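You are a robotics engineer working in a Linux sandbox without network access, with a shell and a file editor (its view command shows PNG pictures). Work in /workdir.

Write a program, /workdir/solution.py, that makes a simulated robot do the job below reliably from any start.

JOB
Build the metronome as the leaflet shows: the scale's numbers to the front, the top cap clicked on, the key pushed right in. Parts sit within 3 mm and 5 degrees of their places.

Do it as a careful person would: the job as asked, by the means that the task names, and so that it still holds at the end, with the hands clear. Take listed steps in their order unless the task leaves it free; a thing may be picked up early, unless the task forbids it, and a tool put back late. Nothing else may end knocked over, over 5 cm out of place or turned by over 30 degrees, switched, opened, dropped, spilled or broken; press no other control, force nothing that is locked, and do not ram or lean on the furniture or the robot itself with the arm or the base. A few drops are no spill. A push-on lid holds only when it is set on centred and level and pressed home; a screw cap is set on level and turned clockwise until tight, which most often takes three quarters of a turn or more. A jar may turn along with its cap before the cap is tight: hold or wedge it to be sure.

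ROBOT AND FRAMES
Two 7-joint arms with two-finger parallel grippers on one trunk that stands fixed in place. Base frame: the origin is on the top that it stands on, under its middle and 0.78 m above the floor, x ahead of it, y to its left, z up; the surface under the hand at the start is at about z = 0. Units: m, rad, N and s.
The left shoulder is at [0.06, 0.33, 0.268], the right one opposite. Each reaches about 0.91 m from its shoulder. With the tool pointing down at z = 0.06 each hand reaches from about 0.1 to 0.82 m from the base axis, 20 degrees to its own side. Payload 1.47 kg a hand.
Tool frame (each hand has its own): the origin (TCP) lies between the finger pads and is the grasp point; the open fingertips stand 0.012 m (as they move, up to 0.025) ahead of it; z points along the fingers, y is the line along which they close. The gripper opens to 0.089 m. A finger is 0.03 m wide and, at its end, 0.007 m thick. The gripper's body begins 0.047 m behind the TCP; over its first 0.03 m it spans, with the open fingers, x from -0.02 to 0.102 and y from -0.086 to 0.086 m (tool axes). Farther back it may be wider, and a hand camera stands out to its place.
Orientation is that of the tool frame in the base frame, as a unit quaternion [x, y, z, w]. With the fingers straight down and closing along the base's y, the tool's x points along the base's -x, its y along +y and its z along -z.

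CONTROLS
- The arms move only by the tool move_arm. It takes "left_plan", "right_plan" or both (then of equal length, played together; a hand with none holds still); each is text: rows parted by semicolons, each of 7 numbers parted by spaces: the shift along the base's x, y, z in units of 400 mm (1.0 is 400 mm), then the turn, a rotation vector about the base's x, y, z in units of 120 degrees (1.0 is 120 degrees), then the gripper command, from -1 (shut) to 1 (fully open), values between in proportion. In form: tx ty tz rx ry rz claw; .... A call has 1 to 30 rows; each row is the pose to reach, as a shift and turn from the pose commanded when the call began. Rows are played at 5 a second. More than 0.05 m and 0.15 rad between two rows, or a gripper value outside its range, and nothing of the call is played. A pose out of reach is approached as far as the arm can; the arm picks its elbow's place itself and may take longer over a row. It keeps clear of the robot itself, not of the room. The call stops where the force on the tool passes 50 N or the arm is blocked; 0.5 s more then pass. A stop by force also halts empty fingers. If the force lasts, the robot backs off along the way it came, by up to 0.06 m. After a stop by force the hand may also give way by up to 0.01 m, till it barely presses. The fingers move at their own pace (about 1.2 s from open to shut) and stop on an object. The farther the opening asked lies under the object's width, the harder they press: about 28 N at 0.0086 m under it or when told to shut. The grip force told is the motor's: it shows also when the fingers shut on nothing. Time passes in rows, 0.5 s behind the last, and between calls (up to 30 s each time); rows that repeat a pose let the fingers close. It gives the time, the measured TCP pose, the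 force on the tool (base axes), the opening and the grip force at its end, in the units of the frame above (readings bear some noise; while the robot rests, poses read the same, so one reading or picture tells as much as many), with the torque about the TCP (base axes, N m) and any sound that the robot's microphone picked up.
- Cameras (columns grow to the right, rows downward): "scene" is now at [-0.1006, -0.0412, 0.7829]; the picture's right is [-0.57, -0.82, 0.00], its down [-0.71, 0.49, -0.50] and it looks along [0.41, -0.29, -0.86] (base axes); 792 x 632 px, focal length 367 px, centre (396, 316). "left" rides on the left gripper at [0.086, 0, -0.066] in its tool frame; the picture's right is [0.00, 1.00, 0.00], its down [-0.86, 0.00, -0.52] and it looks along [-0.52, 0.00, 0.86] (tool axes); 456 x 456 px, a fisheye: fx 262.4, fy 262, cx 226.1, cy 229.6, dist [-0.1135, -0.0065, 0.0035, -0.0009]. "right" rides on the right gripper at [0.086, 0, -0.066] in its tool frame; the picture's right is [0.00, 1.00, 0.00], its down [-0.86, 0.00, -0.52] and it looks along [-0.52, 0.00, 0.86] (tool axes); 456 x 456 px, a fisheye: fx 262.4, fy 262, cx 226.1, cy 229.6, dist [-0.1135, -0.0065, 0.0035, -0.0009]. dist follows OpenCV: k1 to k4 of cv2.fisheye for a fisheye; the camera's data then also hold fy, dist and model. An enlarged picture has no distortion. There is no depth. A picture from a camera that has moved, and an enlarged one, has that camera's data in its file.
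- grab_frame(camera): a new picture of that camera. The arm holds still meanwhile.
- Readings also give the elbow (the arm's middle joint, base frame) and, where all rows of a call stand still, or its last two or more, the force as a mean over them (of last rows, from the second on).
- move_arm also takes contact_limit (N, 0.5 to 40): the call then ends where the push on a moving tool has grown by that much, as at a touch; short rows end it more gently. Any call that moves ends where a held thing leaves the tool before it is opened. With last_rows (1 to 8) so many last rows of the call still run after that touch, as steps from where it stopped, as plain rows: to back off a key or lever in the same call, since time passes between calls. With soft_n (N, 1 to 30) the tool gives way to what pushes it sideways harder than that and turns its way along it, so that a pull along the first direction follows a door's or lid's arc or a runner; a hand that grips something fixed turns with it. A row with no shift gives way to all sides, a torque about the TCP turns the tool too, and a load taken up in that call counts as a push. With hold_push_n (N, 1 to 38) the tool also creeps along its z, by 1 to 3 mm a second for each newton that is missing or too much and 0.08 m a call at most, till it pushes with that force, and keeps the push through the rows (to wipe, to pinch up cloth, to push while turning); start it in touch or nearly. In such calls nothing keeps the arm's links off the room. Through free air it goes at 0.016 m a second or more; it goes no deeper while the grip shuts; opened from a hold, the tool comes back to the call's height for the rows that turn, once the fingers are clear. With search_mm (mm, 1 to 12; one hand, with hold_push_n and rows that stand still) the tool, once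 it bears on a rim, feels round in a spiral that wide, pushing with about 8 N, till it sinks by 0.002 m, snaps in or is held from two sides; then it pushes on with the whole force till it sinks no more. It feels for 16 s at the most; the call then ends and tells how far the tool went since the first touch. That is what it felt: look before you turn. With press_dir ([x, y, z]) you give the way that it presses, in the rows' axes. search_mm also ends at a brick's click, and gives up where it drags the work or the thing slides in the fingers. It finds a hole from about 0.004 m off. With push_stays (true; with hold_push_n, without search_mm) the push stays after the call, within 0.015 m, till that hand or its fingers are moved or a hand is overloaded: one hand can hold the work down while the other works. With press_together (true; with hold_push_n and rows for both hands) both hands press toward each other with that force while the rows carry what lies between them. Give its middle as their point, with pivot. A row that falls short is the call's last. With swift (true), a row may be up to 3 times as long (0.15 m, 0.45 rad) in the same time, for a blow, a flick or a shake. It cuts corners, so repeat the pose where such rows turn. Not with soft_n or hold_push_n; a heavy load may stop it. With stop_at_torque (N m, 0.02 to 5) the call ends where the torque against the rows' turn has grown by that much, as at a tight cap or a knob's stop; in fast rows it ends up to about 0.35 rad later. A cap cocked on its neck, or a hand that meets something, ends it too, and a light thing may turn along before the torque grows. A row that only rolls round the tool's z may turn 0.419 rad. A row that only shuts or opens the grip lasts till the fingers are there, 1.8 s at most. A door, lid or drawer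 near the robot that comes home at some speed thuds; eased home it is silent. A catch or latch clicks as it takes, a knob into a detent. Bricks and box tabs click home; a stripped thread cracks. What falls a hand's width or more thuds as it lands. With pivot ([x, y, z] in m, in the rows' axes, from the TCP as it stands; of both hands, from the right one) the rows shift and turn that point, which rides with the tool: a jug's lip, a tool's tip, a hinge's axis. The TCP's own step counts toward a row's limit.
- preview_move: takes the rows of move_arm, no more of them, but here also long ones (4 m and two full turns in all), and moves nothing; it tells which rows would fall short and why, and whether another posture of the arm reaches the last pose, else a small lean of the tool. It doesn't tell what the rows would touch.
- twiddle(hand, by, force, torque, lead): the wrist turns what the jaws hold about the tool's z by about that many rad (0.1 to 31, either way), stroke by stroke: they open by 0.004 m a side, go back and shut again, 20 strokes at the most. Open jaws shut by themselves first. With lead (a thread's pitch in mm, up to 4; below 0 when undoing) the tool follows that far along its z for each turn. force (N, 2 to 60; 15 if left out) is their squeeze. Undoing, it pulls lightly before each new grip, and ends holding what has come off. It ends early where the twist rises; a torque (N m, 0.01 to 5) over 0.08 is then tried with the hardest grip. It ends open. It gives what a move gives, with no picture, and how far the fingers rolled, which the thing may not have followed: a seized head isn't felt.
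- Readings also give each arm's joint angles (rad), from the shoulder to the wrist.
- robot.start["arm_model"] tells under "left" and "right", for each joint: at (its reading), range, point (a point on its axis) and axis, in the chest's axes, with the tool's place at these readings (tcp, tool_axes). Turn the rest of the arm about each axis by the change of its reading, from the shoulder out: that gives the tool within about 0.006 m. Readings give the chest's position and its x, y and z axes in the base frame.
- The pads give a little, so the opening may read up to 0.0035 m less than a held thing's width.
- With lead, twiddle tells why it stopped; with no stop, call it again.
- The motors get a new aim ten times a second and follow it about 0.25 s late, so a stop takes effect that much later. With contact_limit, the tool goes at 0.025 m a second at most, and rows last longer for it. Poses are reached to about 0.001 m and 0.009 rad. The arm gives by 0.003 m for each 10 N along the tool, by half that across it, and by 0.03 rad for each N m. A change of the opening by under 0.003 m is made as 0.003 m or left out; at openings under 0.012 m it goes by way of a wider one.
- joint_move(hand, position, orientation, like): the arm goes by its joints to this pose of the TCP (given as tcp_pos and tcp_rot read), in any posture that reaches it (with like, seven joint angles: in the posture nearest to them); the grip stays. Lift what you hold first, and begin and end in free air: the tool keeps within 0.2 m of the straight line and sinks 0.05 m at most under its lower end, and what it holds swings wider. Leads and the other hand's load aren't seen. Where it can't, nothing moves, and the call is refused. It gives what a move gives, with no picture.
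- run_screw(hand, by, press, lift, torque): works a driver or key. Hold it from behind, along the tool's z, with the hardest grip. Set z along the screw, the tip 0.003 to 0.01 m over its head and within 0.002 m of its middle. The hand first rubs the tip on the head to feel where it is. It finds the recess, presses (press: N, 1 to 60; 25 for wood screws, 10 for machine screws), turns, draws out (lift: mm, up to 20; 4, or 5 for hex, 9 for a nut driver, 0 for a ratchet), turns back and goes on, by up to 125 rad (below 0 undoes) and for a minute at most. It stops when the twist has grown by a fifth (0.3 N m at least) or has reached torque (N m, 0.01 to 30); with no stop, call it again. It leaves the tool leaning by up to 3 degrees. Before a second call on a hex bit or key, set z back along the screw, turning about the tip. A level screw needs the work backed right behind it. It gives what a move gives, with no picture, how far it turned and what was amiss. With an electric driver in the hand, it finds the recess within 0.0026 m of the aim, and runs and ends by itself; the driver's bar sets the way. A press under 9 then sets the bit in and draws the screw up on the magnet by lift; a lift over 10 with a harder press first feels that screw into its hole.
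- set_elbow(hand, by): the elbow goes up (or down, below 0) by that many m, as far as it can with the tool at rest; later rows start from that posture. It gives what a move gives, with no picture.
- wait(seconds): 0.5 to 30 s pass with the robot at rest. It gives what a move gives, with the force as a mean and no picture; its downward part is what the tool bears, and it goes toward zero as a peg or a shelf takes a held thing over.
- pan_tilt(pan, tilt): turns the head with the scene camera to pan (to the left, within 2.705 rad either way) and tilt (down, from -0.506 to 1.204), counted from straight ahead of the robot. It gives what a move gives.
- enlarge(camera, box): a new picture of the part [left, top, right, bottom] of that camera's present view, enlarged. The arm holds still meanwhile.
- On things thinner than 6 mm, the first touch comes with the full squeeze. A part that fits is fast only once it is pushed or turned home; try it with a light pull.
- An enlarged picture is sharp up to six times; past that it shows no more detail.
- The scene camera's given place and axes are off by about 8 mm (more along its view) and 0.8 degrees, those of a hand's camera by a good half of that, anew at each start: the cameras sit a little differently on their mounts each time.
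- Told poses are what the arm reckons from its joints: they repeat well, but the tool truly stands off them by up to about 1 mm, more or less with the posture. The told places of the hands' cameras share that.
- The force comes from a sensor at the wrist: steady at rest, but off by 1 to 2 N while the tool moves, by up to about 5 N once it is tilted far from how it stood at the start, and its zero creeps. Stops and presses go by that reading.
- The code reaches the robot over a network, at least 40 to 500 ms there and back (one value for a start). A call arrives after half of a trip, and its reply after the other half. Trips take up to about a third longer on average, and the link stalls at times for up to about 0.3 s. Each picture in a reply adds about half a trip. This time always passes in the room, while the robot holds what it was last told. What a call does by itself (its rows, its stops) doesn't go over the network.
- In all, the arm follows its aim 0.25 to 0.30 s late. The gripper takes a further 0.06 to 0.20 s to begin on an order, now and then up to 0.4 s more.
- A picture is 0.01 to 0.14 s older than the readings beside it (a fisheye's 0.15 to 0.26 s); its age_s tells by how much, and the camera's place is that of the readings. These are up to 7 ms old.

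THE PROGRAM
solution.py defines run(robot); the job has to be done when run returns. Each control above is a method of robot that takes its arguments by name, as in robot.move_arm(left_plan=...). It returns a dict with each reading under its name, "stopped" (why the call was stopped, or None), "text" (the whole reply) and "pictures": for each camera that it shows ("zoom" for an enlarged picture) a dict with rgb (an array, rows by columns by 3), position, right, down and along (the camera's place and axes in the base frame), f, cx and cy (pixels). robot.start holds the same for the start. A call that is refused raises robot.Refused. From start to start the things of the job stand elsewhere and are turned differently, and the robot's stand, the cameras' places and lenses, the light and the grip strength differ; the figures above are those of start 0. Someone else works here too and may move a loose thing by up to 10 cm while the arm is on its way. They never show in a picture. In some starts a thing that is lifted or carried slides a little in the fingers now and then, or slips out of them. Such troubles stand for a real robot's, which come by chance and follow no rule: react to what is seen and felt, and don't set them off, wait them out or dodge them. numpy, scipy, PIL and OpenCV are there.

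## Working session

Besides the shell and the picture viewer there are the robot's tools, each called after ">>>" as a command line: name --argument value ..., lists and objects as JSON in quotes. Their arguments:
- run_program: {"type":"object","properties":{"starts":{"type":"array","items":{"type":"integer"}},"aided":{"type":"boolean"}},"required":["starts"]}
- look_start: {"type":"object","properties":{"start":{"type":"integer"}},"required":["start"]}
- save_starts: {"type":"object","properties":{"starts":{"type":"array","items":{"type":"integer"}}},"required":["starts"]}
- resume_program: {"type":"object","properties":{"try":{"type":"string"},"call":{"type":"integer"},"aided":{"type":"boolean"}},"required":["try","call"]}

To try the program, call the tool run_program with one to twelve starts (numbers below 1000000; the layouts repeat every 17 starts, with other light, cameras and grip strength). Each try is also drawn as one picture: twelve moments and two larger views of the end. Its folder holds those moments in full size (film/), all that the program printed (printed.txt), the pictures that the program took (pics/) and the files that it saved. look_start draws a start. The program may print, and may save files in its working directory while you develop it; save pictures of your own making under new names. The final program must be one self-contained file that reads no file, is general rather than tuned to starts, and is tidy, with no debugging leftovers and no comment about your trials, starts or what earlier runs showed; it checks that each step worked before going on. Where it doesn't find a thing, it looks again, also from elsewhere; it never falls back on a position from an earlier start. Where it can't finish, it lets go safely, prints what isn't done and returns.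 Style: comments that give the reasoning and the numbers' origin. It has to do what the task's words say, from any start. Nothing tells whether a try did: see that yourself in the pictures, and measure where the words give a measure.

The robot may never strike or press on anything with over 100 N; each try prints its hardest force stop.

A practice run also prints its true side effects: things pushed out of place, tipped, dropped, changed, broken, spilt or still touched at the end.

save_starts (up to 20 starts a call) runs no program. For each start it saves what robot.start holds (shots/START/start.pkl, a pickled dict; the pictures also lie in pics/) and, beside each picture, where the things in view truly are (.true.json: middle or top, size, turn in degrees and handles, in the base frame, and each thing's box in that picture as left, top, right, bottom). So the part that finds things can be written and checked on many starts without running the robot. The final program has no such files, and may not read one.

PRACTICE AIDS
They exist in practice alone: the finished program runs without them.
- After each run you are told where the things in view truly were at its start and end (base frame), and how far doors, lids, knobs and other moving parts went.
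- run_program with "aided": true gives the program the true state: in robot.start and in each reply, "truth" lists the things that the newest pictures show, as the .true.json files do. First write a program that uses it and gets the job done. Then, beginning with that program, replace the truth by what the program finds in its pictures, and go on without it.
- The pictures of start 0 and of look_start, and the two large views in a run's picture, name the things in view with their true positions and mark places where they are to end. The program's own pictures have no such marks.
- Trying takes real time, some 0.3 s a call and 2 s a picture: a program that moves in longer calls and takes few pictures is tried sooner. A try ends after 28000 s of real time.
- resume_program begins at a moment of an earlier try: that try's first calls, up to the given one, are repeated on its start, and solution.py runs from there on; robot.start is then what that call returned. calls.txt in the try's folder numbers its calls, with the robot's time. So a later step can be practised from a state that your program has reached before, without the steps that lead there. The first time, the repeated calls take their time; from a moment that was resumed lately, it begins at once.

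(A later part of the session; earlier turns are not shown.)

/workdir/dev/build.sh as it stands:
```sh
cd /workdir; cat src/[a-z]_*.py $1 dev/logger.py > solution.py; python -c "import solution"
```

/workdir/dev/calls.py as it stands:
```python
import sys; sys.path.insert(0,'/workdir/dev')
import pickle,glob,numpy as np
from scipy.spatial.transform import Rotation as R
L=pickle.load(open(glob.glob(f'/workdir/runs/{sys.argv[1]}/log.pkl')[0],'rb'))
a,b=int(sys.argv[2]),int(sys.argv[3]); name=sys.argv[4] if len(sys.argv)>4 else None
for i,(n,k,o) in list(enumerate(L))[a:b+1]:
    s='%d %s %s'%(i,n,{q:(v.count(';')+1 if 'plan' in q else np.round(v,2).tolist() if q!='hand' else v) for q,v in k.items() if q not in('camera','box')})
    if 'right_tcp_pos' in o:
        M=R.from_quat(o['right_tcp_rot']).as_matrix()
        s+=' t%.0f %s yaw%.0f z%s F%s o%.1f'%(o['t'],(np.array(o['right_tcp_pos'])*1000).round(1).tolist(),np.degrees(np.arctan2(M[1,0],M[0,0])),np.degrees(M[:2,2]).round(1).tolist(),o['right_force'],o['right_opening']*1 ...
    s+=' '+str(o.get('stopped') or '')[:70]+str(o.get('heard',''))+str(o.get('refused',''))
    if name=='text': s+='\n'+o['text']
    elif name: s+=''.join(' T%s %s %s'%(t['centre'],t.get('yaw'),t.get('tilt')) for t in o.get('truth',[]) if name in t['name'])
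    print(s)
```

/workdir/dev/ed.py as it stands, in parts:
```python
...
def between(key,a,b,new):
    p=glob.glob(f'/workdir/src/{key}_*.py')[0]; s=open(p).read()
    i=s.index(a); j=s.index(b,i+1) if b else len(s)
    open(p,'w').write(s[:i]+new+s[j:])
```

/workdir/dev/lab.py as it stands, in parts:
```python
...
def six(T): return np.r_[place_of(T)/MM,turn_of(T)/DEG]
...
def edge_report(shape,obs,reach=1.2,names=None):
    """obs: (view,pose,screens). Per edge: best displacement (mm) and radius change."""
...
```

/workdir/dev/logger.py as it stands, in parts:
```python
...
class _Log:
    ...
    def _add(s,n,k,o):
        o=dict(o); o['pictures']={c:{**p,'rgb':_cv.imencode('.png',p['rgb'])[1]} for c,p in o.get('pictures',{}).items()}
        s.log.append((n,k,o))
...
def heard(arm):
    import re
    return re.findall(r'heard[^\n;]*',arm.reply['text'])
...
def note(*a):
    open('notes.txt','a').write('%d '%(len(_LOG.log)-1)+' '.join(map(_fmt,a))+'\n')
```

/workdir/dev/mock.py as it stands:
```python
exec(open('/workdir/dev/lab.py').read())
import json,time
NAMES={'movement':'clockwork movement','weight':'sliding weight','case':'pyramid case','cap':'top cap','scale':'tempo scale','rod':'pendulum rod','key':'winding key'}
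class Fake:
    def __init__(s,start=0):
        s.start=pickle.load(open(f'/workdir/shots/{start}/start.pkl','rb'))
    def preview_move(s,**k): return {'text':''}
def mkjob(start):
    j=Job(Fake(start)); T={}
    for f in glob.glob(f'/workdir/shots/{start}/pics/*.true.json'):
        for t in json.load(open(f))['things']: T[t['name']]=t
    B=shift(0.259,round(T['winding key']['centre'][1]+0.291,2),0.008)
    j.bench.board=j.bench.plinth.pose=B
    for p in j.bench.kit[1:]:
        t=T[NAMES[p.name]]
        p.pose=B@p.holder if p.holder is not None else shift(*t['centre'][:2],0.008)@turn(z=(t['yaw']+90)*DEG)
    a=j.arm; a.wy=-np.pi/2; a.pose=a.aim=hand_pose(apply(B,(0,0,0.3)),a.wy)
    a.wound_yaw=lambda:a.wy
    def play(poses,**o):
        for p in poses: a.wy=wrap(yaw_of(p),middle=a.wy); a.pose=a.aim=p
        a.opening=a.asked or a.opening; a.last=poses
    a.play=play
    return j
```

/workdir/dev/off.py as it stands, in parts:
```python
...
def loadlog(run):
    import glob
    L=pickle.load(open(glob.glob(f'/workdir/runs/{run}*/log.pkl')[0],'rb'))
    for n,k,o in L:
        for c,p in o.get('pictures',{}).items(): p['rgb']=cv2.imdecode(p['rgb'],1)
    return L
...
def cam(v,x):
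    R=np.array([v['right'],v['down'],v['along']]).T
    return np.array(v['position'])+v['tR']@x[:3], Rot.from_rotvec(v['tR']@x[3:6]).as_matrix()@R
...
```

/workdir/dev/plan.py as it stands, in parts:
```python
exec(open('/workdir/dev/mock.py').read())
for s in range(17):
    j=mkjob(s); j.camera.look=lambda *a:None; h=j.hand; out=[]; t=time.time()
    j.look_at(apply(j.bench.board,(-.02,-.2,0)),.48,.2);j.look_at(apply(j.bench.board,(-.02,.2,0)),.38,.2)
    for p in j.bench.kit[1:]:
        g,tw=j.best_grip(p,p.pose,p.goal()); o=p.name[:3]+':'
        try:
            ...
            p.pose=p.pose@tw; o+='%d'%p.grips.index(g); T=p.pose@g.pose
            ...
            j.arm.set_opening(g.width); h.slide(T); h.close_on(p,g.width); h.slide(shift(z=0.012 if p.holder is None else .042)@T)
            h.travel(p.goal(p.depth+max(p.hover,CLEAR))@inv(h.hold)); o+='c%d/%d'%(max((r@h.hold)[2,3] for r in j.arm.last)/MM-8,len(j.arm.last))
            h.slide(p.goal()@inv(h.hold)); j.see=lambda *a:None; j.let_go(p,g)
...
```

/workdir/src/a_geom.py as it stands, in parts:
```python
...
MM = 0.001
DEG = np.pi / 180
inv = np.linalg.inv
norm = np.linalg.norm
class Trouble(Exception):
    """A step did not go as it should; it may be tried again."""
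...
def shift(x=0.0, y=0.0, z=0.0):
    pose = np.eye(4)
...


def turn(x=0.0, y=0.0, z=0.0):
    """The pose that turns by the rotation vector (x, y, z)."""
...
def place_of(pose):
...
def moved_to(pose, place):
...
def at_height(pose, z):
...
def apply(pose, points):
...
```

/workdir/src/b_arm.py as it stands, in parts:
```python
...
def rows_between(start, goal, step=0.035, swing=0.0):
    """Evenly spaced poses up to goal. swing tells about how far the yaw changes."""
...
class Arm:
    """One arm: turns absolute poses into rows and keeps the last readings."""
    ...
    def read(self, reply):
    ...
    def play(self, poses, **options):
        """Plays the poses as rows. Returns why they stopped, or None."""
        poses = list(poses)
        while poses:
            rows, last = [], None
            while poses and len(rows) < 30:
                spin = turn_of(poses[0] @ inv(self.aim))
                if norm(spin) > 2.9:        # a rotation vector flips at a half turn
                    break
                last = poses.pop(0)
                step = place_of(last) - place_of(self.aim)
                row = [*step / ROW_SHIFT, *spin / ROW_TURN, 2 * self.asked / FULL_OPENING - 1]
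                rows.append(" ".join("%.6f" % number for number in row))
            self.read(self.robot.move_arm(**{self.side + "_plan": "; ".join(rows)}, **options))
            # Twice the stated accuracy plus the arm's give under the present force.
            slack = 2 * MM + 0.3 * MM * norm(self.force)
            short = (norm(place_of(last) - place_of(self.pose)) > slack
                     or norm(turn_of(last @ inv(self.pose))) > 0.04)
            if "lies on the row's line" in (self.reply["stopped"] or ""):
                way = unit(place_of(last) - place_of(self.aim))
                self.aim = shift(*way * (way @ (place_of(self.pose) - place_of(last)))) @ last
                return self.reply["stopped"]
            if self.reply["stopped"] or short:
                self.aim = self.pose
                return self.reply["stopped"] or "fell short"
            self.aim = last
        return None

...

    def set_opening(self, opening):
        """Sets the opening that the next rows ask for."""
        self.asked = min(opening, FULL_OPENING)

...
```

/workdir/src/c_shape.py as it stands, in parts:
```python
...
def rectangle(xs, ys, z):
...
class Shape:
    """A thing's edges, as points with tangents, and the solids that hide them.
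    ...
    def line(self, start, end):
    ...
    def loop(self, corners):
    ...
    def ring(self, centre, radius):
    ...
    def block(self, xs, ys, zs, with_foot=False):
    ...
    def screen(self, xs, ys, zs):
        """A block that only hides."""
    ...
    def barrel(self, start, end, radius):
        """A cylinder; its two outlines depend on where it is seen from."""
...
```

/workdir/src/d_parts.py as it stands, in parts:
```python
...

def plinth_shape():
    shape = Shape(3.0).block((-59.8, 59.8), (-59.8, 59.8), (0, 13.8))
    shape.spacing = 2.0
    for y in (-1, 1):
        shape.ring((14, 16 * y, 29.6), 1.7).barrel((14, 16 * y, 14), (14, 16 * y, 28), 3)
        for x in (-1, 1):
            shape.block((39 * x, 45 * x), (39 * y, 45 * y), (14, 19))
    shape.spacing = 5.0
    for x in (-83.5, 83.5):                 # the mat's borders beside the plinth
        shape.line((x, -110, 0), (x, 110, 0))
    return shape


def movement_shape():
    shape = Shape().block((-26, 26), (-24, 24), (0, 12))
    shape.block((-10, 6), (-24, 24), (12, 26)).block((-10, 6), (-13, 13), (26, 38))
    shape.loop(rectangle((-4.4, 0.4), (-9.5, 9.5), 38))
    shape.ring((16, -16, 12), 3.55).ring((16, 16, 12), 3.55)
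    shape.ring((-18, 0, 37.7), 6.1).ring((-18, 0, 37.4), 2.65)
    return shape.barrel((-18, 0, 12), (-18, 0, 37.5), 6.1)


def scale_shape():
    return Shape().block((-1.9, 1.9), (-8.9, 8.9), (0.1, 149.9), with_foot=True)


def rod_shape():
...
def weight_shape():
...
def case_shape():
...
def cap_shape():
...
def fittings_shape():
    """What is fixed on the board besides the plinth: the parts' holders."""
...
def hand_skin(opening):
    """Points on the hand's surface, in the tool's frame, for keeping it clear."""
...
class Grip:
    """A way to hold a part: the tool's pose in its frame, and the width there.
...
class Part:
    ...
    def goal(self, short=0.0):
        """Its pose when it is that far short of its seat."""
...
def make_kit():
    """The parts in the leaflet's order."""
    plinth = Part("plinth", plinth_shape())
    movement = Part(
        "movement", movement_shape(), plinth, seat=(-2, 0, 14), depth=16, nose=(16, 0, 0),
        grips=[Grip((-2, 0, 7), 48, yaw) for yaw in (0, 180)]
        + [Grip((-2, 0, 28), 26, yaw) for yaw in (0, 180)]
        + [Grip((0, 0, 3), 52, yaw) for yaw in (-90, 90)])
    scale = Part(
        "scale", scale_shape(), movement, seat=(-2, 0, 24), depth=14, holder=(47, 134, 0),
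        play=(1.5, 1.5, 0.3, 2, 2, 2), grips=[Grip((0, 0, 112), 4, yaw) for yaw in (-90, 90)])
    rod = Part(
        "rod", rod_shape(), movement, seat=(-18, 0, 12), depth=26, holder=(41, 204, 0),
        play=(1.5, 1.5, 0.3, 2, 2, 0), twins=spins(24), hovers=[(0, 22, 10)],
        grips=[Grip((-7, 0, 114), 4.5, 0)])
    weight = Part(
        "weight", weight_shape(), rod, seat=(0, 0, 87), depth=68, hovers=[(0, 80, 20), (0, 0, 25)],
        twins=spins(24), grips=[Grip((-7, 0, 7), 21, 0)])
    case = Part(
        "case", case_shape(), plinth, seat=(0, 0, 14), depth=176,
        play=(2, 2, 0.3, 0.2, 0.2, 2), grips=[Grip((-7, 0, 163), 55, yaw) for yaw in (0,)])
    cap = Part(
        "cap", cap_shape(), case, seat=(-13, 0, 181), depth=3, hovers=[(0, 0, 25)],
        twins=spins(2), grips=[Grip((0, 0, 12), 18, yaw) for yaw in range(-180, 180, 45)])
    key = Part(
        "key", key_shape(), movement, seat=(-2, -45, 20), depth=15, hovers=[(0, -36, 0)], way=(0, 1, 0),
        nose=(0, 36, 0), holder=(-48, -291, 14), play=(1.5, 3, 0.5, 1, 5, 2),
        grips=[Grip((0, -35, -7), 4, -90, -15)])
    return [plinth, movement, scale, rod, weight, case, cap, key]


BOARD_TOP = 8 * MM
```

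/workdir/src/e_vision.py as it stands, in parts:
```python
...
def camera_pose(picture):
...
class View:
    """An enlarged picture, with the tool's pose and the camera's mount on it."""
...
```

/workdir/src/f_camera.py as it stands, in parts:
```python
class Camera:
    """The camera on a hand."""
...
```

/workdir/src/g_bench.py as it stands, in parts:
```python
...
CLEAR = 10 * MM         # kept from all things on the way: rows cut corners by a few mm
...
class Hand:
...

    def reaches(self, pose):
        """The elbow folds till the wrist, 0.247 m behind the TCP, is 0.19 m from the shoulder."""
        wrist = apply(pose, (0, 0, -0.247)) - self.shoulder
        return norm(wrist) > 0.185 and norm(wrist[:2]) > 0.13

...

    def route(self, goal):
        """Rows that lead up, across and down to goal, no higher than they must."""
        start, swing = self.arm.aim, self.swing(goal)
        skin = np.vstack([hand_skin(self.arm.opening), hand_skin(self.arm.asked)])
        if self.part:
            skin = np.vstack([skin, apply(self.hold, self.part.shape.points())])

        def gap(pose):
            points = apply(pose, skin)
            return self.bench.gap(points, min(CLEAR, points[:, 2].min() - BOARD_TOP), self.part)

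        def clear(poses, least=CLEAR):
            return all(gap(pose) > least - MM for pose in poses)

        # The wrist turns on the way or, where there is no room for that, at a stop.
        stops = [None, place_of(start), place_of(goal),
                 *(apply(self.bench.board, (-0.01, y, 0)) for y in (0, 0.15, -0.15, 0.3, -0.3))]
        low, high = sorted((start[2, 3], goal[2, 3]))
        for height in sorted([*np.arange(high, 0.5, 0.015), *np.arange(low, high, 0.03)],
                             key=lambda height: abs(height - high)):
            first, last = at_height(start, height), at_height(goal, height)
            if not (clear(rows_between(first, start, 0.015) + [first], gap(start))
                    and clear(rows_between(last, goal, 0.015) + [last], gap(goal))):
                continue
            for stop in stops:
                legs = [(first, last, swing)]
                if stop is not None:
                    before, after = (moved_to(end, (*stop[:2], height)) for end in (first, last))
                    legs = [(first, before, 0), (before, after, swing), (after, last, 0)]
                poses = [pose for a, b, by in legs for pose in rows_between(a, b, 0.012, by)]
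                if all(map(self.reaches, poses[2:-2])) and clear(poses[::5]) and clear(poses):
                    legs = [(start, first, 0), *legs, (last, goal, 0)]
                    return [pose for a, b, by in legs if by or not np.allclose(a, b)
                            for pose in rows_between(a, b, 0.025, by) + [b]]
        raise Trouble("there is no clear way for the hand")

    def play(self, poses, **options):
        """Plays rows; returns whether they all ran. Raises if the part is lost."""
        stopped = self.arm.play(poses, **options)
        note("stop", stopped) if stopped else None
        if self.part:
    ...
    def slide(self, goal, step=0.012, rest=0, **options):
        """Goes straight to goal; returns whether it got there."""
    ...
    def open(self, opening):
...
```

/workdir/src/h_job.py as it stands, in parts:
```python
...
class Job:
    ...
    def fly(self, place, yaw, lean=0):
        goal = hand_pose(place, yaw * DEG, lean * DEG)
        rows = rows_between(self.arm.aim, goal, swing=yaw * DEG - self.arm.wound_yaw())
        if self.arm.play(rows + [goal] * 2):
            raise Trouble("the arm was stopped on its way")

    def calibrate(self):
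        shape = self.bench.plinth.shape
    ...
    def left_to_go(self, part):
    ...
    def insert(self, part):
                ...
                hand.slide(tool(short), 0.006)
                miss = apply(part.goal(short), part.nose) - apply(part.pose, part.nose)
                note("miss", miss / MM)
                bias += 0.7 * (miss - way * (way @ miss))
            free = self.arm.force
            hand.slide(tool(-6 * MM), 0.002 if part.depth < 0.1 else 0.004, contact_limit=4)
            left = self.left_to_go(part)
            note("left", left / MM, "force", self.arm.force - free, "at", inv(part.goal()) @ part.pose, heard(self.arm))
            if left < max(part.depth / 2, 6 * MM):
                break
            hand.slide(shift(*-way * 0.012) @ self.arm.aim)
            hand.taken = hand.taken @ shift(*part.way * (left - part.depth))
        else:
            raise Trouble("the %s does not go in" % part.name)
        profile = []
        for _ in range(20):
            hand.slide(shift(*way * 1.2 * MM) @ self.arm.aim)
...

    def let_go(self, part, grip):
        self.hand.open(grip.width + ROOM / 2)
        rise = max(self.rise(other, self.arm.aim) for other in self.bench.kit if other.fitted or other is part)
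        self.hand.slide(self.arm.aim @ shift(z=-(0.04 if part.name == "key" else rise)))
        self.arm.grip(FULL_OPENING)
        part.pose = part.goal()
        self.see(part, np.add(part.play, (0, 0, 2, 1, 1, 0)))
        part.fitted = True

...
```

```bash
cd /workdir; tail -n +6 runs/011_start1/notes.txt | cut -c1-250 | sed 's/the force on the tool changed.*/touch/'
```

```text
20 == movement 0
22 see movement [-0.3 0.7 0.4 0.0 -0.0 -0.5] 0.78
25 see movement [-0.1 -0.0 0.4 -0.0 -0.0 -0.0] 0.72
26 opening 48.00 force [-0.2 0.8 0.1]
28 held movement [0.2 0.2 0.5 -0.0 -0.1 -0.1] 0.76
31 held movement [0.0 0.2 0.5 0.0 0.5 -0.1] 0.73
31 base plinth [-0.2 0.5 0.1 0.0 -0.1 -0.2] 0.51
33 miss [0.5 -0.2 -1.6]
34 stop fell short
34 miss [0.5 -0.2 -3.6]
35 stop fell short
35 miss [0.5 -0.2 -5.6]
36 stop fell short
36 left 25.56 force [-0.1 0.0 0.0] at [-0.5 0.2 25.6 -0.2 0.3 0.0] []
40 held movement [-0.4 0.2 9.6 -0.0 0.9 -0.1] 0.76
40 base plinth [-0.1 -0.1 0.1 0.0 -0.1 0.0] 0.49
42 miss [-0.6 -0.3 0.3]
43 miss [-0.5 0.0 -0.3]
44 miss [0.2 0.8 0.3]
45 stop stopped in row 11 (right hand): touch
45 left 2.89 force [0.1 0.2 1.5] at [-0.0 -0.0 2.8 0.3 -0.2 -0.1] []
57 press 2.8:5 2.6:8 2.3:10 2.2:14 2.2:18 2.1:21 1.3:22 0.6:22 -0.6:22 -2.5:23 -3.0:22 -4.6:22
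58 eased -4.53 force [2.7 1.1 1.1]
62 see movement [-0.5 -0.4 2.2 -0.1 0.2 0.1] 0.84
62 == scale 0
64 see scale [-0.0 0.1 0.0 0.0 1.9 0.1] 0.76
67 see scale [0.4 -0.1 -0.0 -0.2 -0.1 0.2] 0.80
68 opening 3.60 force [-0.9 0.3 -0.2]
70 held scale [0.7 0.9 -0.4 0.5 -0.1 -0.1] 0.83
73 held scale [0.8 1.0 -0.4 0.4 -0.1 -0.1] 0.86
73 base movement [0.9 -0.2 0.1 0.0 -0.0 -0.0] 0.78
75 miss [-0.6 1.1 -0.4]
76 miss [0.3 0.3 -0.1]
77 miss [-0.4 -0.5 -0.0]
78 stop stopped in row 4 (right hand): touch
78 left 15.24 force [-0.5 0.2 0.3] at [0.8 -0.2 15.2 -0.1 -0.1 -0.2] []
82 held scale [0.9 1.0 0.6 0.3 -0.1 -0.1] 0.89
82 base movement [-0.2 0.0 0.0 0.0 0.0 -0.0] 0.77
84 miss [-0.6 2.0 -0.3]
85 miss [-0.3 0.4 0.1]
86 miss [0.2 -0.3 0.4]
87 stop stopped in row 4 (right hand): touch
87 left 14.74 force [-0.4 0.1 0.7] at [0.1 0.5 14.7 -0.3 -0.1 -0.2] []
91 held scale [1.0 1.0 1.2 0.2 -0.2 -0.1] 0.88
91 base movement [0.1 -0.2 -0.0 -0.0 0.0 -0.1] 0.77
93 miss [-1.3 1.6 0.1]
94 miss [-0.0 0.5 0.2]
95 miss [0.4 0.1 0.2]
96 stop stopped in row 11 (right hand): touch
96 left 2.73 force [-0.7 0.2 0.6] at [0.5 -0.4 2.7 -0.4 -0.2 -0.1] []
100 stop fell short
114 press 2.7:3 2.7:5 2.7:9 2.6:9 2.6:12 2.6:15 2.5:17 2.6:18 2.5:22 2.6:25 2.6:26 2.7:29 2.5:30 1.3:30 -0.7:31 -1.5:30 -2.4:30 -3.6:31
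115 eased -3.66 force [-1.5 -0.6 13.1]
117 stop fell short
119 see scale [0.8 0.2 0.6 -0.9 0.1 0.5] 0.91
119 == rod 0
121 see rod [0.4 0.8 -0.0 -1.5 1.6 0.0] 0.79
124 see rod [-0.8 -0.0 -0.0 -0.1 0.3 0.0] 0.67
125 opening 4.30 force [-0.1 0.6 -0.2]
127 held rod [-1.1 -0.9 -0.2 -0.4 0.3 -0.0] 0.63
```

```bash
cd /workdir && python dev/calls.py 011_start1 32 37 movement; python dev/calls.py 011_start1 34 34 text | grep right | tail -4; python dev/calls.py 011_start1 98 101 scale; python dev/calls.py 011_start1 114 118 scale;  python dev/calls.py 011_start1 100 100 text | grep right | tail -4; python dev/calls.py 011_start1 117 117 text | grep right | tail -4
cat >> dev/logger.py <<'E'
_fit_pose=fit_pose; _FITS=[]; _look=Camera.look
def _lk(s,*a,**k):
    v=_look(s,*a,**k); v.call=len(_LOG.log)-1; v.opening=s.arm.opening; return v
Camera.look=_lk
def fit_pose(views,shape,pose,spreads,screens=(),about=None,tries=0):
    r=_fit_pose(views,shape,pose,spreads,screens,about,tries)
    nm=lambda s:getattr(s,'name',None)
    _FITS.append(dict(views=[(v.call,v.tool,v.mount,v.opening) for v in views],shape=nm(shape),pose=pose,spreads=spreads,screens=[(nm(s),p) for s,p in screens],about=about,tries=tries,out=r))
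    _pk.dump(_FITS,open('fits.pkl','wb'))
    return r
for _n in [n for n in list(globals()) if n.endswith('_shape')]:
    def _w(f,n):
        def g(*a):
            s=f(*a); s.name=n[:-6]; return s
        return g
    globals()[_n]=_w(globals()[_n],_n)
E
cat >> dev/lab.py <<'E'
def loadfits(run):
    L=loadlog(run); F=pickle.load(open(glob.glob(f'/workdir/runs/{run}*/fits.pkl')[0],'rb')); V={}; S={}
    def sh(n):
        if n not in S: S[n]=globals()[n+'_shape']()
        return S[n]
    for f in F:
        for c,tool,m,o in f['views']:
            if c not in V: V[c]=View(L[c][2]['pictures']['zoom'],tool,m,o); V[c].call=c
        f['call']=c; f['views']=[V[v[0]] for v in f['views']]; f['name']=f['shape']; f['shape']=sh(f['shape']); f['screens']=[(sh(n),p) for n,p in f['screens'] if n]
    return F
def refit(f,**k): return fit_pose(**{**{q:f[q] for q in('views','shape','pose','spreads','screens','about','tries')},**k})
E
sed -i "s#runs/{run}\*/log.pkl#runs/{run}/log.pkl#" dev/off.py; sed -i "s#runs/{run}\*/fits.pkl#runs/{run}/fits.pkl#" dev/lab.py
cat > /tmp/t.py <<'E'
exec(open('/workdir/dev/lab.py').read())
L=loadlog('011_start1')
class R: start=L[0][2]
a=Arm(R,'right'); cam=Camera(R,a); V={}; op=.089
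for i,(n,k,o) in enumerate(L):
    op=o.get('right_opening',op)
    if n=='enlarge': p=o['pictures']['zoom']; V[i]=View(p,camera_pose(p)@inv(cam.told_mount),cam.mount,op)
P=plinth_shape(); B=shift(.259,-.31,.008); M=movement_shape(); M.loop(rectangle((-26,26),(-24,24),0))
ks=sorted(V)[:6]
S=[(V[k],fit_pose([V[k]],P,B,(5,5,5,.5,.5,2),tries=4)[0]) for k in ks]
B,m=cam.calibrate(S,np.array(rectangle((-60,60),(-60,60),14))*MM); print(six(B),m)
for v in V.values(): v.mount=cam.mount
obs=[]
for k,T in ((22,shift(.219,-.02,.008)@turn(z=5*DEG)),(25,shift(.219,-.02,.008)@turn(z=5*DEG)),(28,shift(.219,-.02,.02)@turn(z=5*DEG)),(30,shift(.257,-.31,.048)),(31,shift(.257,-.31,.048)),(62,shift(.257,-.31,.024)),(73,shift(.257,-.31,.024))):
    T,s=fit_pose([V[k]],M,T,(3,3,3,.3,.3,2),tries=3); print(k,six(T),s); obs.append((V[k],T,[]))
edge_report(M,obs,2.5)
for k in (30,62,72): print(k,six(fit_pose([V[k]],P,B,(3,3,3,.3,.3,2),[(M,obs[3 if k==30 else 5][1])],tries=3)[0]))
E
python /tmp/t.py
```

```text
32 move_arm {'right_plan': 1} t71 [254.0, -309.9, 77.4] yaw-0 z[0.2, -0.2] F[-0.2, 0.2, -1.8] o48.0  T[0.257, -0.31, 0.067] -90.0 0
33 move_arm {'right_plan': 1} t71 [254.2, -309.9, 77.6] yaw-0 z[0.2, -0.2] F[-0.2, 0.2, -1.9] o48.0  T[0.257, -0.31, 0.067] -90.0 0
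34 move_arm {'right_plan': 1} t72 [254.2, -309.9, 77.6] yaw-0 z[0.2, -0.2] F[-0.2, 0.2, -1.7] o48.0  T[0.257, -0.31, 0.067] -90.0 0
35 move_arm {'right_plan': 1} t73 [254.2, -309.9, 77.6] yaw-0 z[0.2, -0.2] F[-0.2, 0.2, -1.8] o48.0  T[0.257, -0.31, 0.067] -90.0 0
36 move_arm {'right_plan': 16, 'contact_limit': 4} t74 [254.2, -309.9, 77.6] yaw-0 z[0.2, -0.2] F[-0.3, 0.2, -1.8] o48.0  T[0.257, -0.31, 0.067] -90.0 0
37 move_arm {'right_plan': 1} t75 [254.5, -310.6, 89.8] yaw-0 z[0.5, -0.2] F[0.1, 0.2, -2.1] o48.0  T[0.257, -0.311, 0.079] -90.0 0
right_grip_force: 22.9
right_joint angles: [-0.159, -0.885, 0.428, 3.157, 0.429, 0.866, -0.162]
right_elbow: [-0.1311, -0.2771, 0.49]
right joints allow a turn about the tool's z of: [0.0, -2.967]
98 move_arm {'right_plan': 1} t146 [255.3, -311.4, 189.1] yaw-90 z[-0.0, -0.6] F[-0.6, 0.0, 4.4] o3.6  T[0.255, -0.31, 0.127] -90.0 1
99 move_arm {'right_plan': 1} t146 [255.7, -311.2, 189.1] yaw-90 z[-0.0, -0.8] F[-1.4, -0.7, 8.4] o3.6  T[0.255, -0.31, 0.127] -90.0 1
100 move_arm {'right_plan': 1} t147 [255.9, -311.0, 189.0] yaw-90 z[0.2, -0.8] F[-1.3, -0.6, 8.4] o3.6  T[0.256, -0.31, 0.127] -90.0 1
101 move_arm {'right_plan': 1} t148 [256.0, -311.3, 189.0] yaw-90 z[0.1, -0.6] F[-1.6, -0.4, 12.0] o3.6  T[0.256, -0.31, 0.127] -90.0 0
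114 move_arm {'right_plan': 1} t159 [258.0, -311.2, 182.8] yaw-90 z[-0.0, -0.3] F[-5.1, 0.3, 30.2] o4.0  T[0.257, -0.31, 0.127] -90.0 1
115 move_arm {'right_plan': 1} t160 [256.1, -311.1, 182.7] yaw-90 z[0.2, -0.4] F[-1.2, -0.2, 12.7] o3.6  T[0.256, -0.31, 0.127] -90.0 0
116 move_arm {'right_plan': 3} t162 [255.8, -310.9, 182.6] yaw-90 z[0.1, -0.4] F[0.0, 0.2, -0.3] o10.8  T[0.256, -0.31, 0.127] -90.0 0
117 move_arm {'right_plan': 5} t163 [254.2, -310.2, 230.4] yaw-90 z[0.2, -0.4] F[-0.2, 0.3, -0.5] o10.8  T[0.256, -0.31, 0.127] -90.0 0
118 move_arm {'right_plan': 3} t166 [254.3, -310.2, 230.2] yaw-90 z[0.1, -0.4] F[-0.3, 0.3, -0.6] o88.3  T[0.256, -0.31, 0.127] -90.0 0
right_grip_force: 20.3
right_joint angles: [0.62, -1.154, -0.428, 2.894, -0.408, 1.388, 2.096]
right_elbow: [-0.1298, -0.4921, 0.4301]
right joints allow a turn about the tool's z of: [1.745, -5.934]
right_grip_force: 0.1
right_joint angles: [0.634, -1.154, -0.365, 2.784, -0.342, 1.492, 2.087]
right_elbow: [-0.1287, -0.4921, 0.4319]
right joints allow a turn about the tool's z of: [1.92, -6.283]
[ 259.17 -310.16    8.33    0.01    0.02    0.01] 0.7483613254756671
22 [218.85 -20.04   9.29   0.03  -0.05   5.23] 0.7385609904823387
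25 [218.84 -20.07   9.62   0.    -0.03   5.31] 0.6857433418144874
28 [219.11 -19.64  21.24   0.    -0.03   5.15] 0.7126657331047921
30 [ 257.57 -310.29   48.88    0.02   -0.03    0.09] 0.6678641938261493
31 [ 257.15 -310.27   48.33   -0.      0.     -0.2 ] 0.7344114036781445
62 [ 256.48 -310.11   25.05   -0.01   -0.     -0.13] 0.8078238809610209
73 [ 257.25 -310.38   24.84   -0.03    0.03   -0.13] 0.8313206701395403
1 line [ 26. -24.   6.] z [0.03 0.23 0.   0.  ] n28 mad 0.06
2 line [26. 24.  6.] z [-0.13 -0.26 -0.    0.  ] n14 mad 0.11
4 line [-26.  -0.  12.] y [-0.09 -0.   -0.06  0.  ] n19 mad 0.02
5 line [ -0. -24.  12.] x [-0.    0.06 -0.2   0.  ] n40 mad 0.06
6 line [26.  0. 12.] y [ 0.04  0.   -0.1   0.  ] n102 mad 0.04
7 line [ 0. 24. 12.] x [-0.   -0.02 -0.04  0.  ] n31 mad 0.08
9 line [  6. -24.  19.] z [-0.07  0.1   0.    0.  ] n12 mad 0.08
10 line [ 6. 24. 19.] z [-0.05 -0.11 -0.    0.  ] n10 mad 0.11
12 line [-10.  -0.  26.] y [-0.02  0.   -0.09  0.  ] n17 mad 0.08
13 line [ -2. -24.  26.] x [ 0.    0.09 -0.14  0.  ] n19 mad 0.03
14 line [ 6.  0. 26.] y [-0.02  0.    0.29  0.  ] n89 mad 0.23
15 line [-2. 24. 26.] x [-0.   -0.06  0.09  0.  ] n17 mad 0.03
17 line [  6. -13.  32.] z [-0.05  0.16 -0.    0.  ] n27 mad 0.04
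18 line [ 6. 13. 32.] z [-0.01 -0.08 -0.    0.  ] n20 mad 0.07
20 line [-10.  -0.  38.] y [-0.01  0.   -0.05  0.  ] n45 mad 0.06
21 line [ -2. -13.  38.] x [ 0.    0.13 -0.12  0.  ] n26 mad 0.10
22 line [ 6.  0. 38.] y [-0.02 -0.    0.41  0.  ] n53 mad 0.04
23 line [-2. 13. 38.] x [ 0.   -0.08 -0.23  0.  ] n20 mad 0.11
24 line [-4.4 -0.  38. ] y [-0.21 -0.    0.11  0.  ] n35 mad 0.15
25 line [-2.  -9.5 38. ] x [-0.   -0.27  0.48  0.  ] n23 mad 0.08
26 line [ 0.4  0.  38. ] y [-0.09 -0.   -0.    0.  ] n36 mad 0.03
27 line [-2.   9.5 38. ] x [ 0.    0.04 -0.14  0.  ] n22 mad 0.05
28 ring [ 16. -16.  12.] r3.6 [ 0.04 -0.03 -0.06 -0.06] n78 mad 0.07
29 ring [16. 16. 12.] r3.5 [ 0.02 -0.02 -0.08 -0.11] n77 mad 0.07
30 ring [-18.    0.   37.7] r6.1 [-0.03 -0.04  0.09 -0.13] n59 mad 0.32
31 ring [-18.   -0.   37.4] r2.6 [ 0.03 -0.16  0.54 -0.1 ] n54 mad 0.12
34 line [26.  0.  0.] y [ 0.39  0.   -0.49  0.  ] n38 mad 0.13
36 barrel [-18.    0.   24.7] z [-0.02 -0.05  0.   -0.09] n15 mad 0.15
30 [ 258.92 -309.67    9.12    0.04   -0.11   -0.32]
62 [ 258.57 -309.72    8.55    0.04    0.09   -0.14]
72 [ 259.64 -310.34    9.8    -0.02    0.04   -0.04]
```

```bash
cd /workdir && python dev/calls.py 011_start1 26 26; python dev/calls.py 011_start1 45 48;python dev/calls.py 010_start1 26 26; python dev/calls.py 010_start1 36 37; python dev/calls.py 011_start1 68 68;python dev/calls.py 011_start1 78 78; python dev/calls.py 011_start1 87 87; python dev/calls.py 011_start1 96 97
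python - <<'E'
import pickle
L=pickle.load(open('/workdir/runs/011_start1/log.pkl','rb')); D={}
for n,k,o in L:
    for t in o.get('truth',[]): D.setdefault(t['name'],t)
for n in D:
    if any(w in n for w in('plinth','board','leaflet','clean','move')): print({k:v for k,v in D[n].items() if k!='box'})
E
cat >> /tmp/t.py <<'E'
print('----')
W=weight_shape(); Sc=scale_shape(); Ro=rod_shape(); C=case_shape(); Cp=cap_shape()
for nm,sh,ks,T in (('mov',M,(20,22,25),shift(.219,-.02,.008)@turn(z=5*DEG)),('movP',M,(62,72,73,81,82),shift(.257,-.31,.024)),('plinth',P,ks+[30,62,72],B),('weight',W,(20,70,72),shift(.214,-.165,.008)),('scale',Sc,(20,64,67),shift(.306,-.175,.008)@turn(y=.03)),('rod',Ro,(20,64,121,124),shift(.3,-.105,.008)@turn(-.03,.03))):
    T,s=fit_pose([V[k] for k in ks],sh,T,(3,3,5,1,1,2),[(fittings_shape(),B)]+([(M,shift(.257,-.31,.024))] if sh is P else []),tries=3); print(nm,six(T),s)
    if sh is P: edge_report(P,[(V[k],fit_pose([V[k]],P,T,(1,1,.2,.1,.1,.5))[0],[]) for k in ks[1:6]],2.5)
E
python /tmp/t.py | sed -n '/----/,$p' | grep -v 'n[0-9] \|n1[0-9] '
```

```text
26 move_arm {'right_plan': 3} t60 [216.5, -20.6, 39.2] yaw5 z[0.0, 0.0] F[-0.2, 0.8, 0.1] o48.0 
45 move_arm {'right_plan': 14, 'contact_limit': 4} t85 [254.5, -310.4, 55.3] yaw-0 z[1.1, 0.3] F[0.1, 0.6, -0.3] o48.0 stopped in row 11 (right hand): the force on the tool changed by as mu
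46 move_arm {'right_plan': 1} t86 [254.6, -310.4, 55.2] yaw-0 z[1.0, 0.2] F[-0.6, 0.7, 2.9] o48.0 
47 move_arm {'right_plan': 1} t87 [254.7, -310.3, 55.1] yaw-0 z[0.9, 0.1] F[-1.1, 1.0, 5.8] o48.0 
48 move_arm {'right_plan': 1} t88 [254.8, -310.3, 54.8] yaw-0 z[0.8, 0.1] F[-1.9, 0.9, 8.5] o48.0 
26 move_arm {'right_plan': 3} t58 [216.5, -20.7, 39.4] yaw5 z[-0.1, 0.1] F[0.3, 0.1, -0.2] o48.0 
36 move_arm {'right_plan': 12, 'contact_limit': 4} t74 [254.2, -310.2, 55.0] yaw-0 z[0.1, -0.0] F[0.0, 0.0, 1.7] o48.0 stopped in row 10 (right hand): the force on the tool changed by as mu
37 move_arm {'right_plan': 12, 'contact_limit': 8} t76 [254.4, -310.2, 54.9] yaw-0 z[0.0, -0.0] F[0.1, 0.8, 0.5] o48.0 stopped in row 4 (right hand): the force on the tool changed by as muc
68 move_arm {'right_plan': 3} t114 [311.1, -176.8, 145.0] yaw-90 z[-1.7, -0.2] F[-0.9, 0.3, -0.2] o3.6 
78 move_arm {'right_plan': 13, 'contact_limit': 4} t125 [255.7, -311.1, 201.2] yaw-90 z[-0.0, -0.6] F[-0.4, 0.6, 0.1] o3.6 stopped in row 4 (right hand): the force on the tool changed by as muc
87 move_arm {'right_plan': 13, 'contact_limit': 4} t134 [254.8, -310.4, 201.0] yaw-90 z[-0.0, -0.6] F[-0.4, 0.4, 0.3] o3.6 stopped in row 4 (right hand): the force on the tool changed by as muc
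96 move_arm {'right_plan': 13, 'contact_limit': 4} t144 [255.2, -311.6, 189.1] yaw-90 z[-0.0, -0.6] F[-0.4, 0.6, 0.2] o3.6 stopped in row 11 (right hand): the force on the tool changed by as mu
97 move_arm {'right_plan': 1} t145 [254.8, -311.2, 189.1] yaw-90 z[0.2, -0.8] F[-0.4, -0.1, 2.7] o3.6 
{'name': 'clockwork movement', 'centre': [0.219, -0.02, 0.028], 'size': [0.048, 0.052, 0.04], 'yaw': -85.0, 'tilt': 0, 'foot_top_z': [0.008, 0.048]}
{'name': 'ultrasonic cleaner start button', 'centre': [0.407, -0.72, 0.048], 'handles': [[0.407, -0.72, 0.051]], 'moves': 'slides', 'axis': [0.0, 0.0, -1.0], 'now': -0.0, 'shut_open': [0.0, 0.003]}
{'name': 'leaflet', 'centre': [0.45, -0.31, 0.154], 'size': [0.42, 0.193, 0.307], 'yaw': -90.0, 'tilt': 0, 'foot_top_z': [0.0, 0.307]}
{'name': 'ultrasonic cleaner lid', 'centre': [0.497, -0.66, 0.124], 'handles': [[0.417, -0.66, 0.125]], 'moves': 'turns', 'axis': [0.0, 1.0, 0.0], 'pivot': [0.573, -0.66, 0.124], 'now': -0.0, 'shut_open': [0.0, 100.0]}
{'name': 'ultrasonic cleaner', 'centre': [0.478, -0.66, 0.06], 'size': [0.2, 0.185, 0.12], 'yaw': -90.0, 'tilt': 0, 'foot_top_z': [0.0, 0.12]}
{'name': 'metronome plinth', 'centre': [0.259, -0.31, 0.023], 'size': [0.12, 0.12, 0.03], 'yaw': -90.0, 'tilt': 0, 'foot_top_z': [0.008, 0.038]}
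{'name': 'project board', 'centre': [0.259, -0.31, 0.019], 'size': [0.7, 0.175, 0.038], 'yaw': -90.0, 'tilt': 0, 'foot_top_z': [0.0, 0.038]}
----
mov [219.14 -19.99   9.6    0.17  -0.48   5.16] 0.6284758486523375
movP [ 257.08 -310.56   25.72   -0.03    0.1    -0.17] 0.6954696016679917
plinth [ 259.18 -309.99    8.76    0.33    0.31   -0.06] 0.5548827986667155
4 line [-59.8   0.   13.8] y [-0.18 -0.   -0.47  0.  ] n20 mad 0.15
5 line [ -0.  -59.8  13.8] x [-0.    0.22  0.19  0.  ] n20 mad 0.34
6 line [59.8 -0.  13.8] y [ 0.48  0.   -0.1   0.  ] n21 mad 0.06
7 line [ 0.  59.8 13.8] x [-0.    0.1  -0.07  0.  ] n22 mad 0.14
42 line [-83.5   0.    0. ] y [-0.05 -0.   -0.37  0.  ] n20 mad 0.09
43 line [83.5  0.   0. ] y [-0.4  -0.   -0.19  0.  ] n21 mad 0.05
weight [ 213.93 -165.14    6.66    0.16    0.11   -0.01] 0.6535039819840754
scale [ 306.4  -175.43    8.11    0.12    1.89    0.49] 0.7783423306425215
rod [ 300.7  -105.18    8.52   -1.89    1.07    0.  ] 0.6155757242025633
```

```bash
cd /workdir && python dev/calls.py 011_start1 36 36 text | grep -i 'reach\|short'; python - <<'E'
import sys; sys.path.insert(0,'dev'); from ed import *
between('d','def plinth_shape','def scale_shape','''def plinth_shape():
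    shape = Shape(3.0).block((-59.8, 59.8), (-59.8, 59.8), (0, 15.9))
    for y in (-1, 1):
        shape.ring((14, 16 * y, 30), 1.7).barrel((14, 16 * y, 16), (14, 16 * y, 28), 3)
        for x in (-1, 1):
            shape.loop(rectangle((39 * x, 45 * x), (39 * y, 45 * y), 21))
            shape.screen((39 * x, 45 * x), (39 * y, 45 * y), (16, 21))
    for x in (-83.5, 83.5):                 # the mat's borders beside the plinth
        shape.line((x, -110, 0), (x, 110, 0))
    return shape


def movement_shape():
    shape = Shape().block((-26, 26), (-24, 24), (0, 13.9))
    shape.block((-10, 6), (-24, 24), (14, 27.9)).block((-10, 6), (-12.9, 12.9), (28, 39.9))
    shape.loop(rectangle((-4.5, 0.4), (-9.6, 9.6), 40))
    shape.ring((16, -16, 13.9), 3.5).ring((16, 16, 13.9), 3.5)
    shape.ring((-18, 0, 39.7), 6).ring((-18, 0, 39.7), 2.6)
    return shape.barrel((-18, 0, 14), (-18, 0, 39.5), 6)


''')
sub('d','seat=(-2, 0, 14), depth=16','seat=(-2, 0, 16), depth=14','seat=(-2, 0, 24), depth=14','seat=(-2, 0, 28), depth=12','seat=(-18, 0, 12)','seat=(-18, 0, 14)',
 'seat=(0, 0, 14), depth=176','seat=(0, 0, 16), depth=178','seat=(-2, -45, 20)','seat=(-2, -45, 22)',
 'Grip((-2, 0, 7), 48','Grip((-2, 0, 9), 48','Grip((-2, 0, 28), 26','Grip((-2, 0, 30), 26')
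between('b',"            # Twice the stated","            if \"lies on",'''            # Twice the stated accuracy and twice the arm's give under the present force.
            slack = 2 * MM + 0.6 * MM * norm(self.force)
            short = ("out of reach" in self.reply["text"]
                     or norm(place_of(last) - place_of(self.pose)) > slack)
''')
sub('b','''    def set_opening''','''    def unfold(self):
        """Swings the elbow out if it is nearly folded, so that the hand can sink further."""
        for _ in range(3):
            if self.joints[3] > self.model["range"][3][1] - 0.2:
                self.read(self.robot.set_elbow(hand=self.side, by=-0.04))
                note("unfold", self.joints * 10, inv(self.aim) @ self.pose)

    def set_opening''')
between('g','    def route','    def play','''    def route(self, goal):
        """Rows that lead round or over things to goal, no higher than they must."""
        start, swing = self.arm.aim, self.swing(goal)
        skin = np.vstack([hand_skin(self.arm.opening), hand_skin(self.arm.asked)])
        if self.part:
            skin = np.vstack([hand_skin(self.width), apply(self.hold, self.part.shape.points())])

        def gap(pose):
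            points = apply(pose, skin)
            return self.bench.gap(points, min(CLEAR, points[:, 2].min() - BOARD_TOP), self.part)

        ends, known = [(end[:2, 3], gap(end)) for end in (start, goal)], {}

        def clear(pose):
            """Close to an end of the way, it may be as tight as it is there."""
            least = min(there + norm(pose[:2, 3] - place) / 4 for place, there in ends)
            return self.reaches(pose, 8 * MM) and gap(pose) > min(least, CLEAR) - 1.5 * MM

        def passable(first, last, by):
            key = (first.tobytes(), last.tobytes())
            if key not in known:
                poses = rows_between(first, last, 0.012, by)
                known[key] = all(map(clear, poses[::-5] + poses))
            return known[key]

        def legs(stop, out, back):
            first, last = at_height(start, out), at_height(goal, back)
            if stop is None:
                return [(start, first, 0), (first, last, swing), (last, goal, 0)]
            corners = [start, first] + [moved_to(end, (*stop, height)) for end, height in (
                (start, out), (start, max(out, back)), (goal, max(out, back)), (goal, back))]
            corners += [last, goal]
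            return list(zip(corners, corners[1:], (0, 0, 0, swing, 0, 0, 0)))

        def cost(way):
            """Height counts double: a part that slips should not fall far."""
            return len(way) * 0.01 + sum(norm((a - b)[:3, 3] * (1, 1, 2)) for a, b, _ in way)

        # The wrist turns on the way or, where there is no room for that, at a stop.
        stops = [None, start[:2, 3], goal[:2, 3]] + [
            apply(self.bench.board, (-0.02, y, 0))[:2] for y in np.arange(-0.3, 0.31, 0.1)]
        heights = [end[2, 3] + rise for end in (start, goal)
                   for rise in (0, 0.015, 0.03, 0.06, 0.1, 0.15, 0.22, 0.3)]
        for way in sorted((legs(stop, out, back) for stop in stops
                           for out in heights for back in heights), key=cost):
            if all(passable(*leg) for leg in way):
                return [pose for first, last, by in way if by or not np.allclose(first, last)
                        for pose in rows_between(first, last, 0.025, by) + [last]]
        raise Trouble("there is no clear way for the hand")

''')
sub('g','def reaches(self, pose):','def reaches(self, pose, slack=0.0):','return norm(wrist) > 0.185 and norm(wrist[:2]) > 0.13','return norm(wrist) > 0.185 - slack and norm(wrist[:2]) > 0.13 - slack',
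'''on its way")
''','''on its way")
        self.arm.unfold()
''')
between('h','            if left < max(part.depth / 2','    def let_go','''            if left > max(part.depth / 2, 6 * MM):
                t0 = self.arm.reply["t"]
                hand.play([self.arm.aim] * 3, hold_push_n=5, search_mm=2.5, press_dir=way.tolist())
                self.arm.aim = shift(*way * 0.4 * MM * ((free - self.arm.force) @ way)) @ self.arm.pose
                note("search", self.arm.reply["t"] - t0, "force", self.arm.force - free, "at", inv(part.goal()) @ part.pose)
                if self.left_to_go(part) < left - 1.5 * MM:
                    hand.slide(shift(*way * (self.left_to_go(part) + 6 * MM)) @ self.arm.aim, 0.002, contact_limit=4)
                    note("left", self.left_to_go(part) / MM, "force", self.arm.force - free)
            if self.left_to_go(part) < max(part.depth / 2, 6 * MM):
                break
            hand.slide(shift(*-way * 0.012) @ self.arm.aim)
            hand.taken = hand.taken @ shift(*part.way * (left - part.depth))
        else:
            raise Trouble("the %s does not go in" % part.name)
        profile = []
        for _ in range(20):
            hand.slide(shift(*way * 1.5 * MM) @ self.arm.aim)
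            push = (free - self.arm.force) @ way
            profile.append("%.1f:%.0f%s" % (self.left_to_go(part) / MM, push, "".join(heard(self.arm))))
            if push > (37 if part.name in ("cap", "key") else 8) or self.left_to_go(part) < -8 * MM:
                break
        note("press", *profile)
        hand.slide(shift(*-way * 0.0004 * push) @ self.arm.aim)
        note("eased", self.left_to_go(part) / MM, "force", self.arm.force - free)

''')
E
sed -i 's/(-60,60),14))/(-60,60),16))/' /tmp/t.py src/h_job.py;  python /tmp/t.py | grep -v 'n[0-9] \|n1[0-9] ' | sed -n '1,8p;/----/,$p'; sed -i 's/p.goal(p.depth+max(p.hover,CLEAR))/p.goal(p.depth)@shift(*p.hovers[0])/; s/for s in range(17)/for s in [int(a) for a in sys.argv[1:]] or range(17)/' dev/plan.py; sed -i 's/a.play=play/a.play=play; a.unfold=lambda:0/' dev/mock.py; python dev/plan.py 1 5 6 15; sh dev/build.sh
```

```text
right hand out of reach, approached as far as the arm can: row 2 (row 2: the arm would meet the robot's body; short by 0.004 m and 0.0 rad)
[ 259.18 -310.22    7.95    0.01    0.04    0.04] 0.49922523218527837
22 [218.69 -20.35   8.05   0.08  -0.05   5.3 ] 0.7882406569634439
25 [218.53 -20.47   8.31   0.03  -0.02   5.27] 0.7251967783842224
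28 [218.57 -20.07  19.83   0.02   0.03   5.17] 0.7406634005241698
30 [ 256.51 -310.75   47.15    0.03    0.05    0.05] 0.7147866196147642
31 [ 256.59 -310.63   46.95   -0.      0.06   -0.25] 0.7914989781710432
62 [ 256.03 -310.43   23.57    0.02    0.08   -0.06] 0.8422943315106409
73 [ 257.14 -310.23   23.74   -0.01   -0.01   -0.02] 0.836980376615851
----
mov [218.69 -20.33   8.09   0.21   0.1    5.23] 0.6510559438023069
movP [ 256.95 -310.42   24.64    0.11    0.12   -0.07] 0.7180941158203396
plinth [ 259.16 -310.16    8.14    0.2     0.36   -0.  ] 0.6542391750961516
4 line [-59.8   0.   15.9] y [ 0.  -0.  -0.6  0. ] n20 mad 0.30
5 line [ -0.  -59.8  15.9] x [-0.    0.32  0.15  0.  ] n20 mad 0.32
6 line [59.8 -0.  15.9] y [ 0.38 -0.   -0.46  0.  ] n21 mad 0.11
7 line [ 0.  59.8 15.9] x [ 0.   -0.09  0.03  0.  ] n22 mad 0.19
26 line [-83.5   0.    0. ] y [-0.16 -0.    0.12  0.  ] n20 mad 0.06
27 line [83.5  0.   0. ] y [-0.21  0.    0.38  0.  ] n21 mad 0.05
weight [ 213.95 -165.08    7.34    0.16    0.07   -0.03] 0.6668472730057716
scale [ 306.27 -175.24    8.79    0.1     1.8     0.5 ] 0.78550047562966
rod [ 300.26 -105.34    9.34   -1.83    1.23    0.01] 0.6272631491678132
1 8s mov:0ac100/22 | sca:0ac72/10 | rod:0ac66/10 | wei:0ac205/11 | cas:0ac204/28 | cap:1ac232/23 | key:0ac53/11
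5 110s mov:1 there is no clear way for the  | sca:0ac72/10 | rod:0ac66/10 | wei: nogrip [2] | cas:0ac204/25 | cap:0ac232/23 | key:0ac54/11
6 7s mov:1ac40/53 | sca:0ac72/10 | rod:0ac66/10 | wei:0ac205/15 | cas:0ac203/18 | cap:1ac232/24 | key:0ac53/11
15 129s mov:1 there is no clear way for the  | sca:0ac72/10 | rod:0ac66/10 | wei:0ac205/10 | cas:0ac204/35 | cap:1ac232/23 | key:0ac53/11
```

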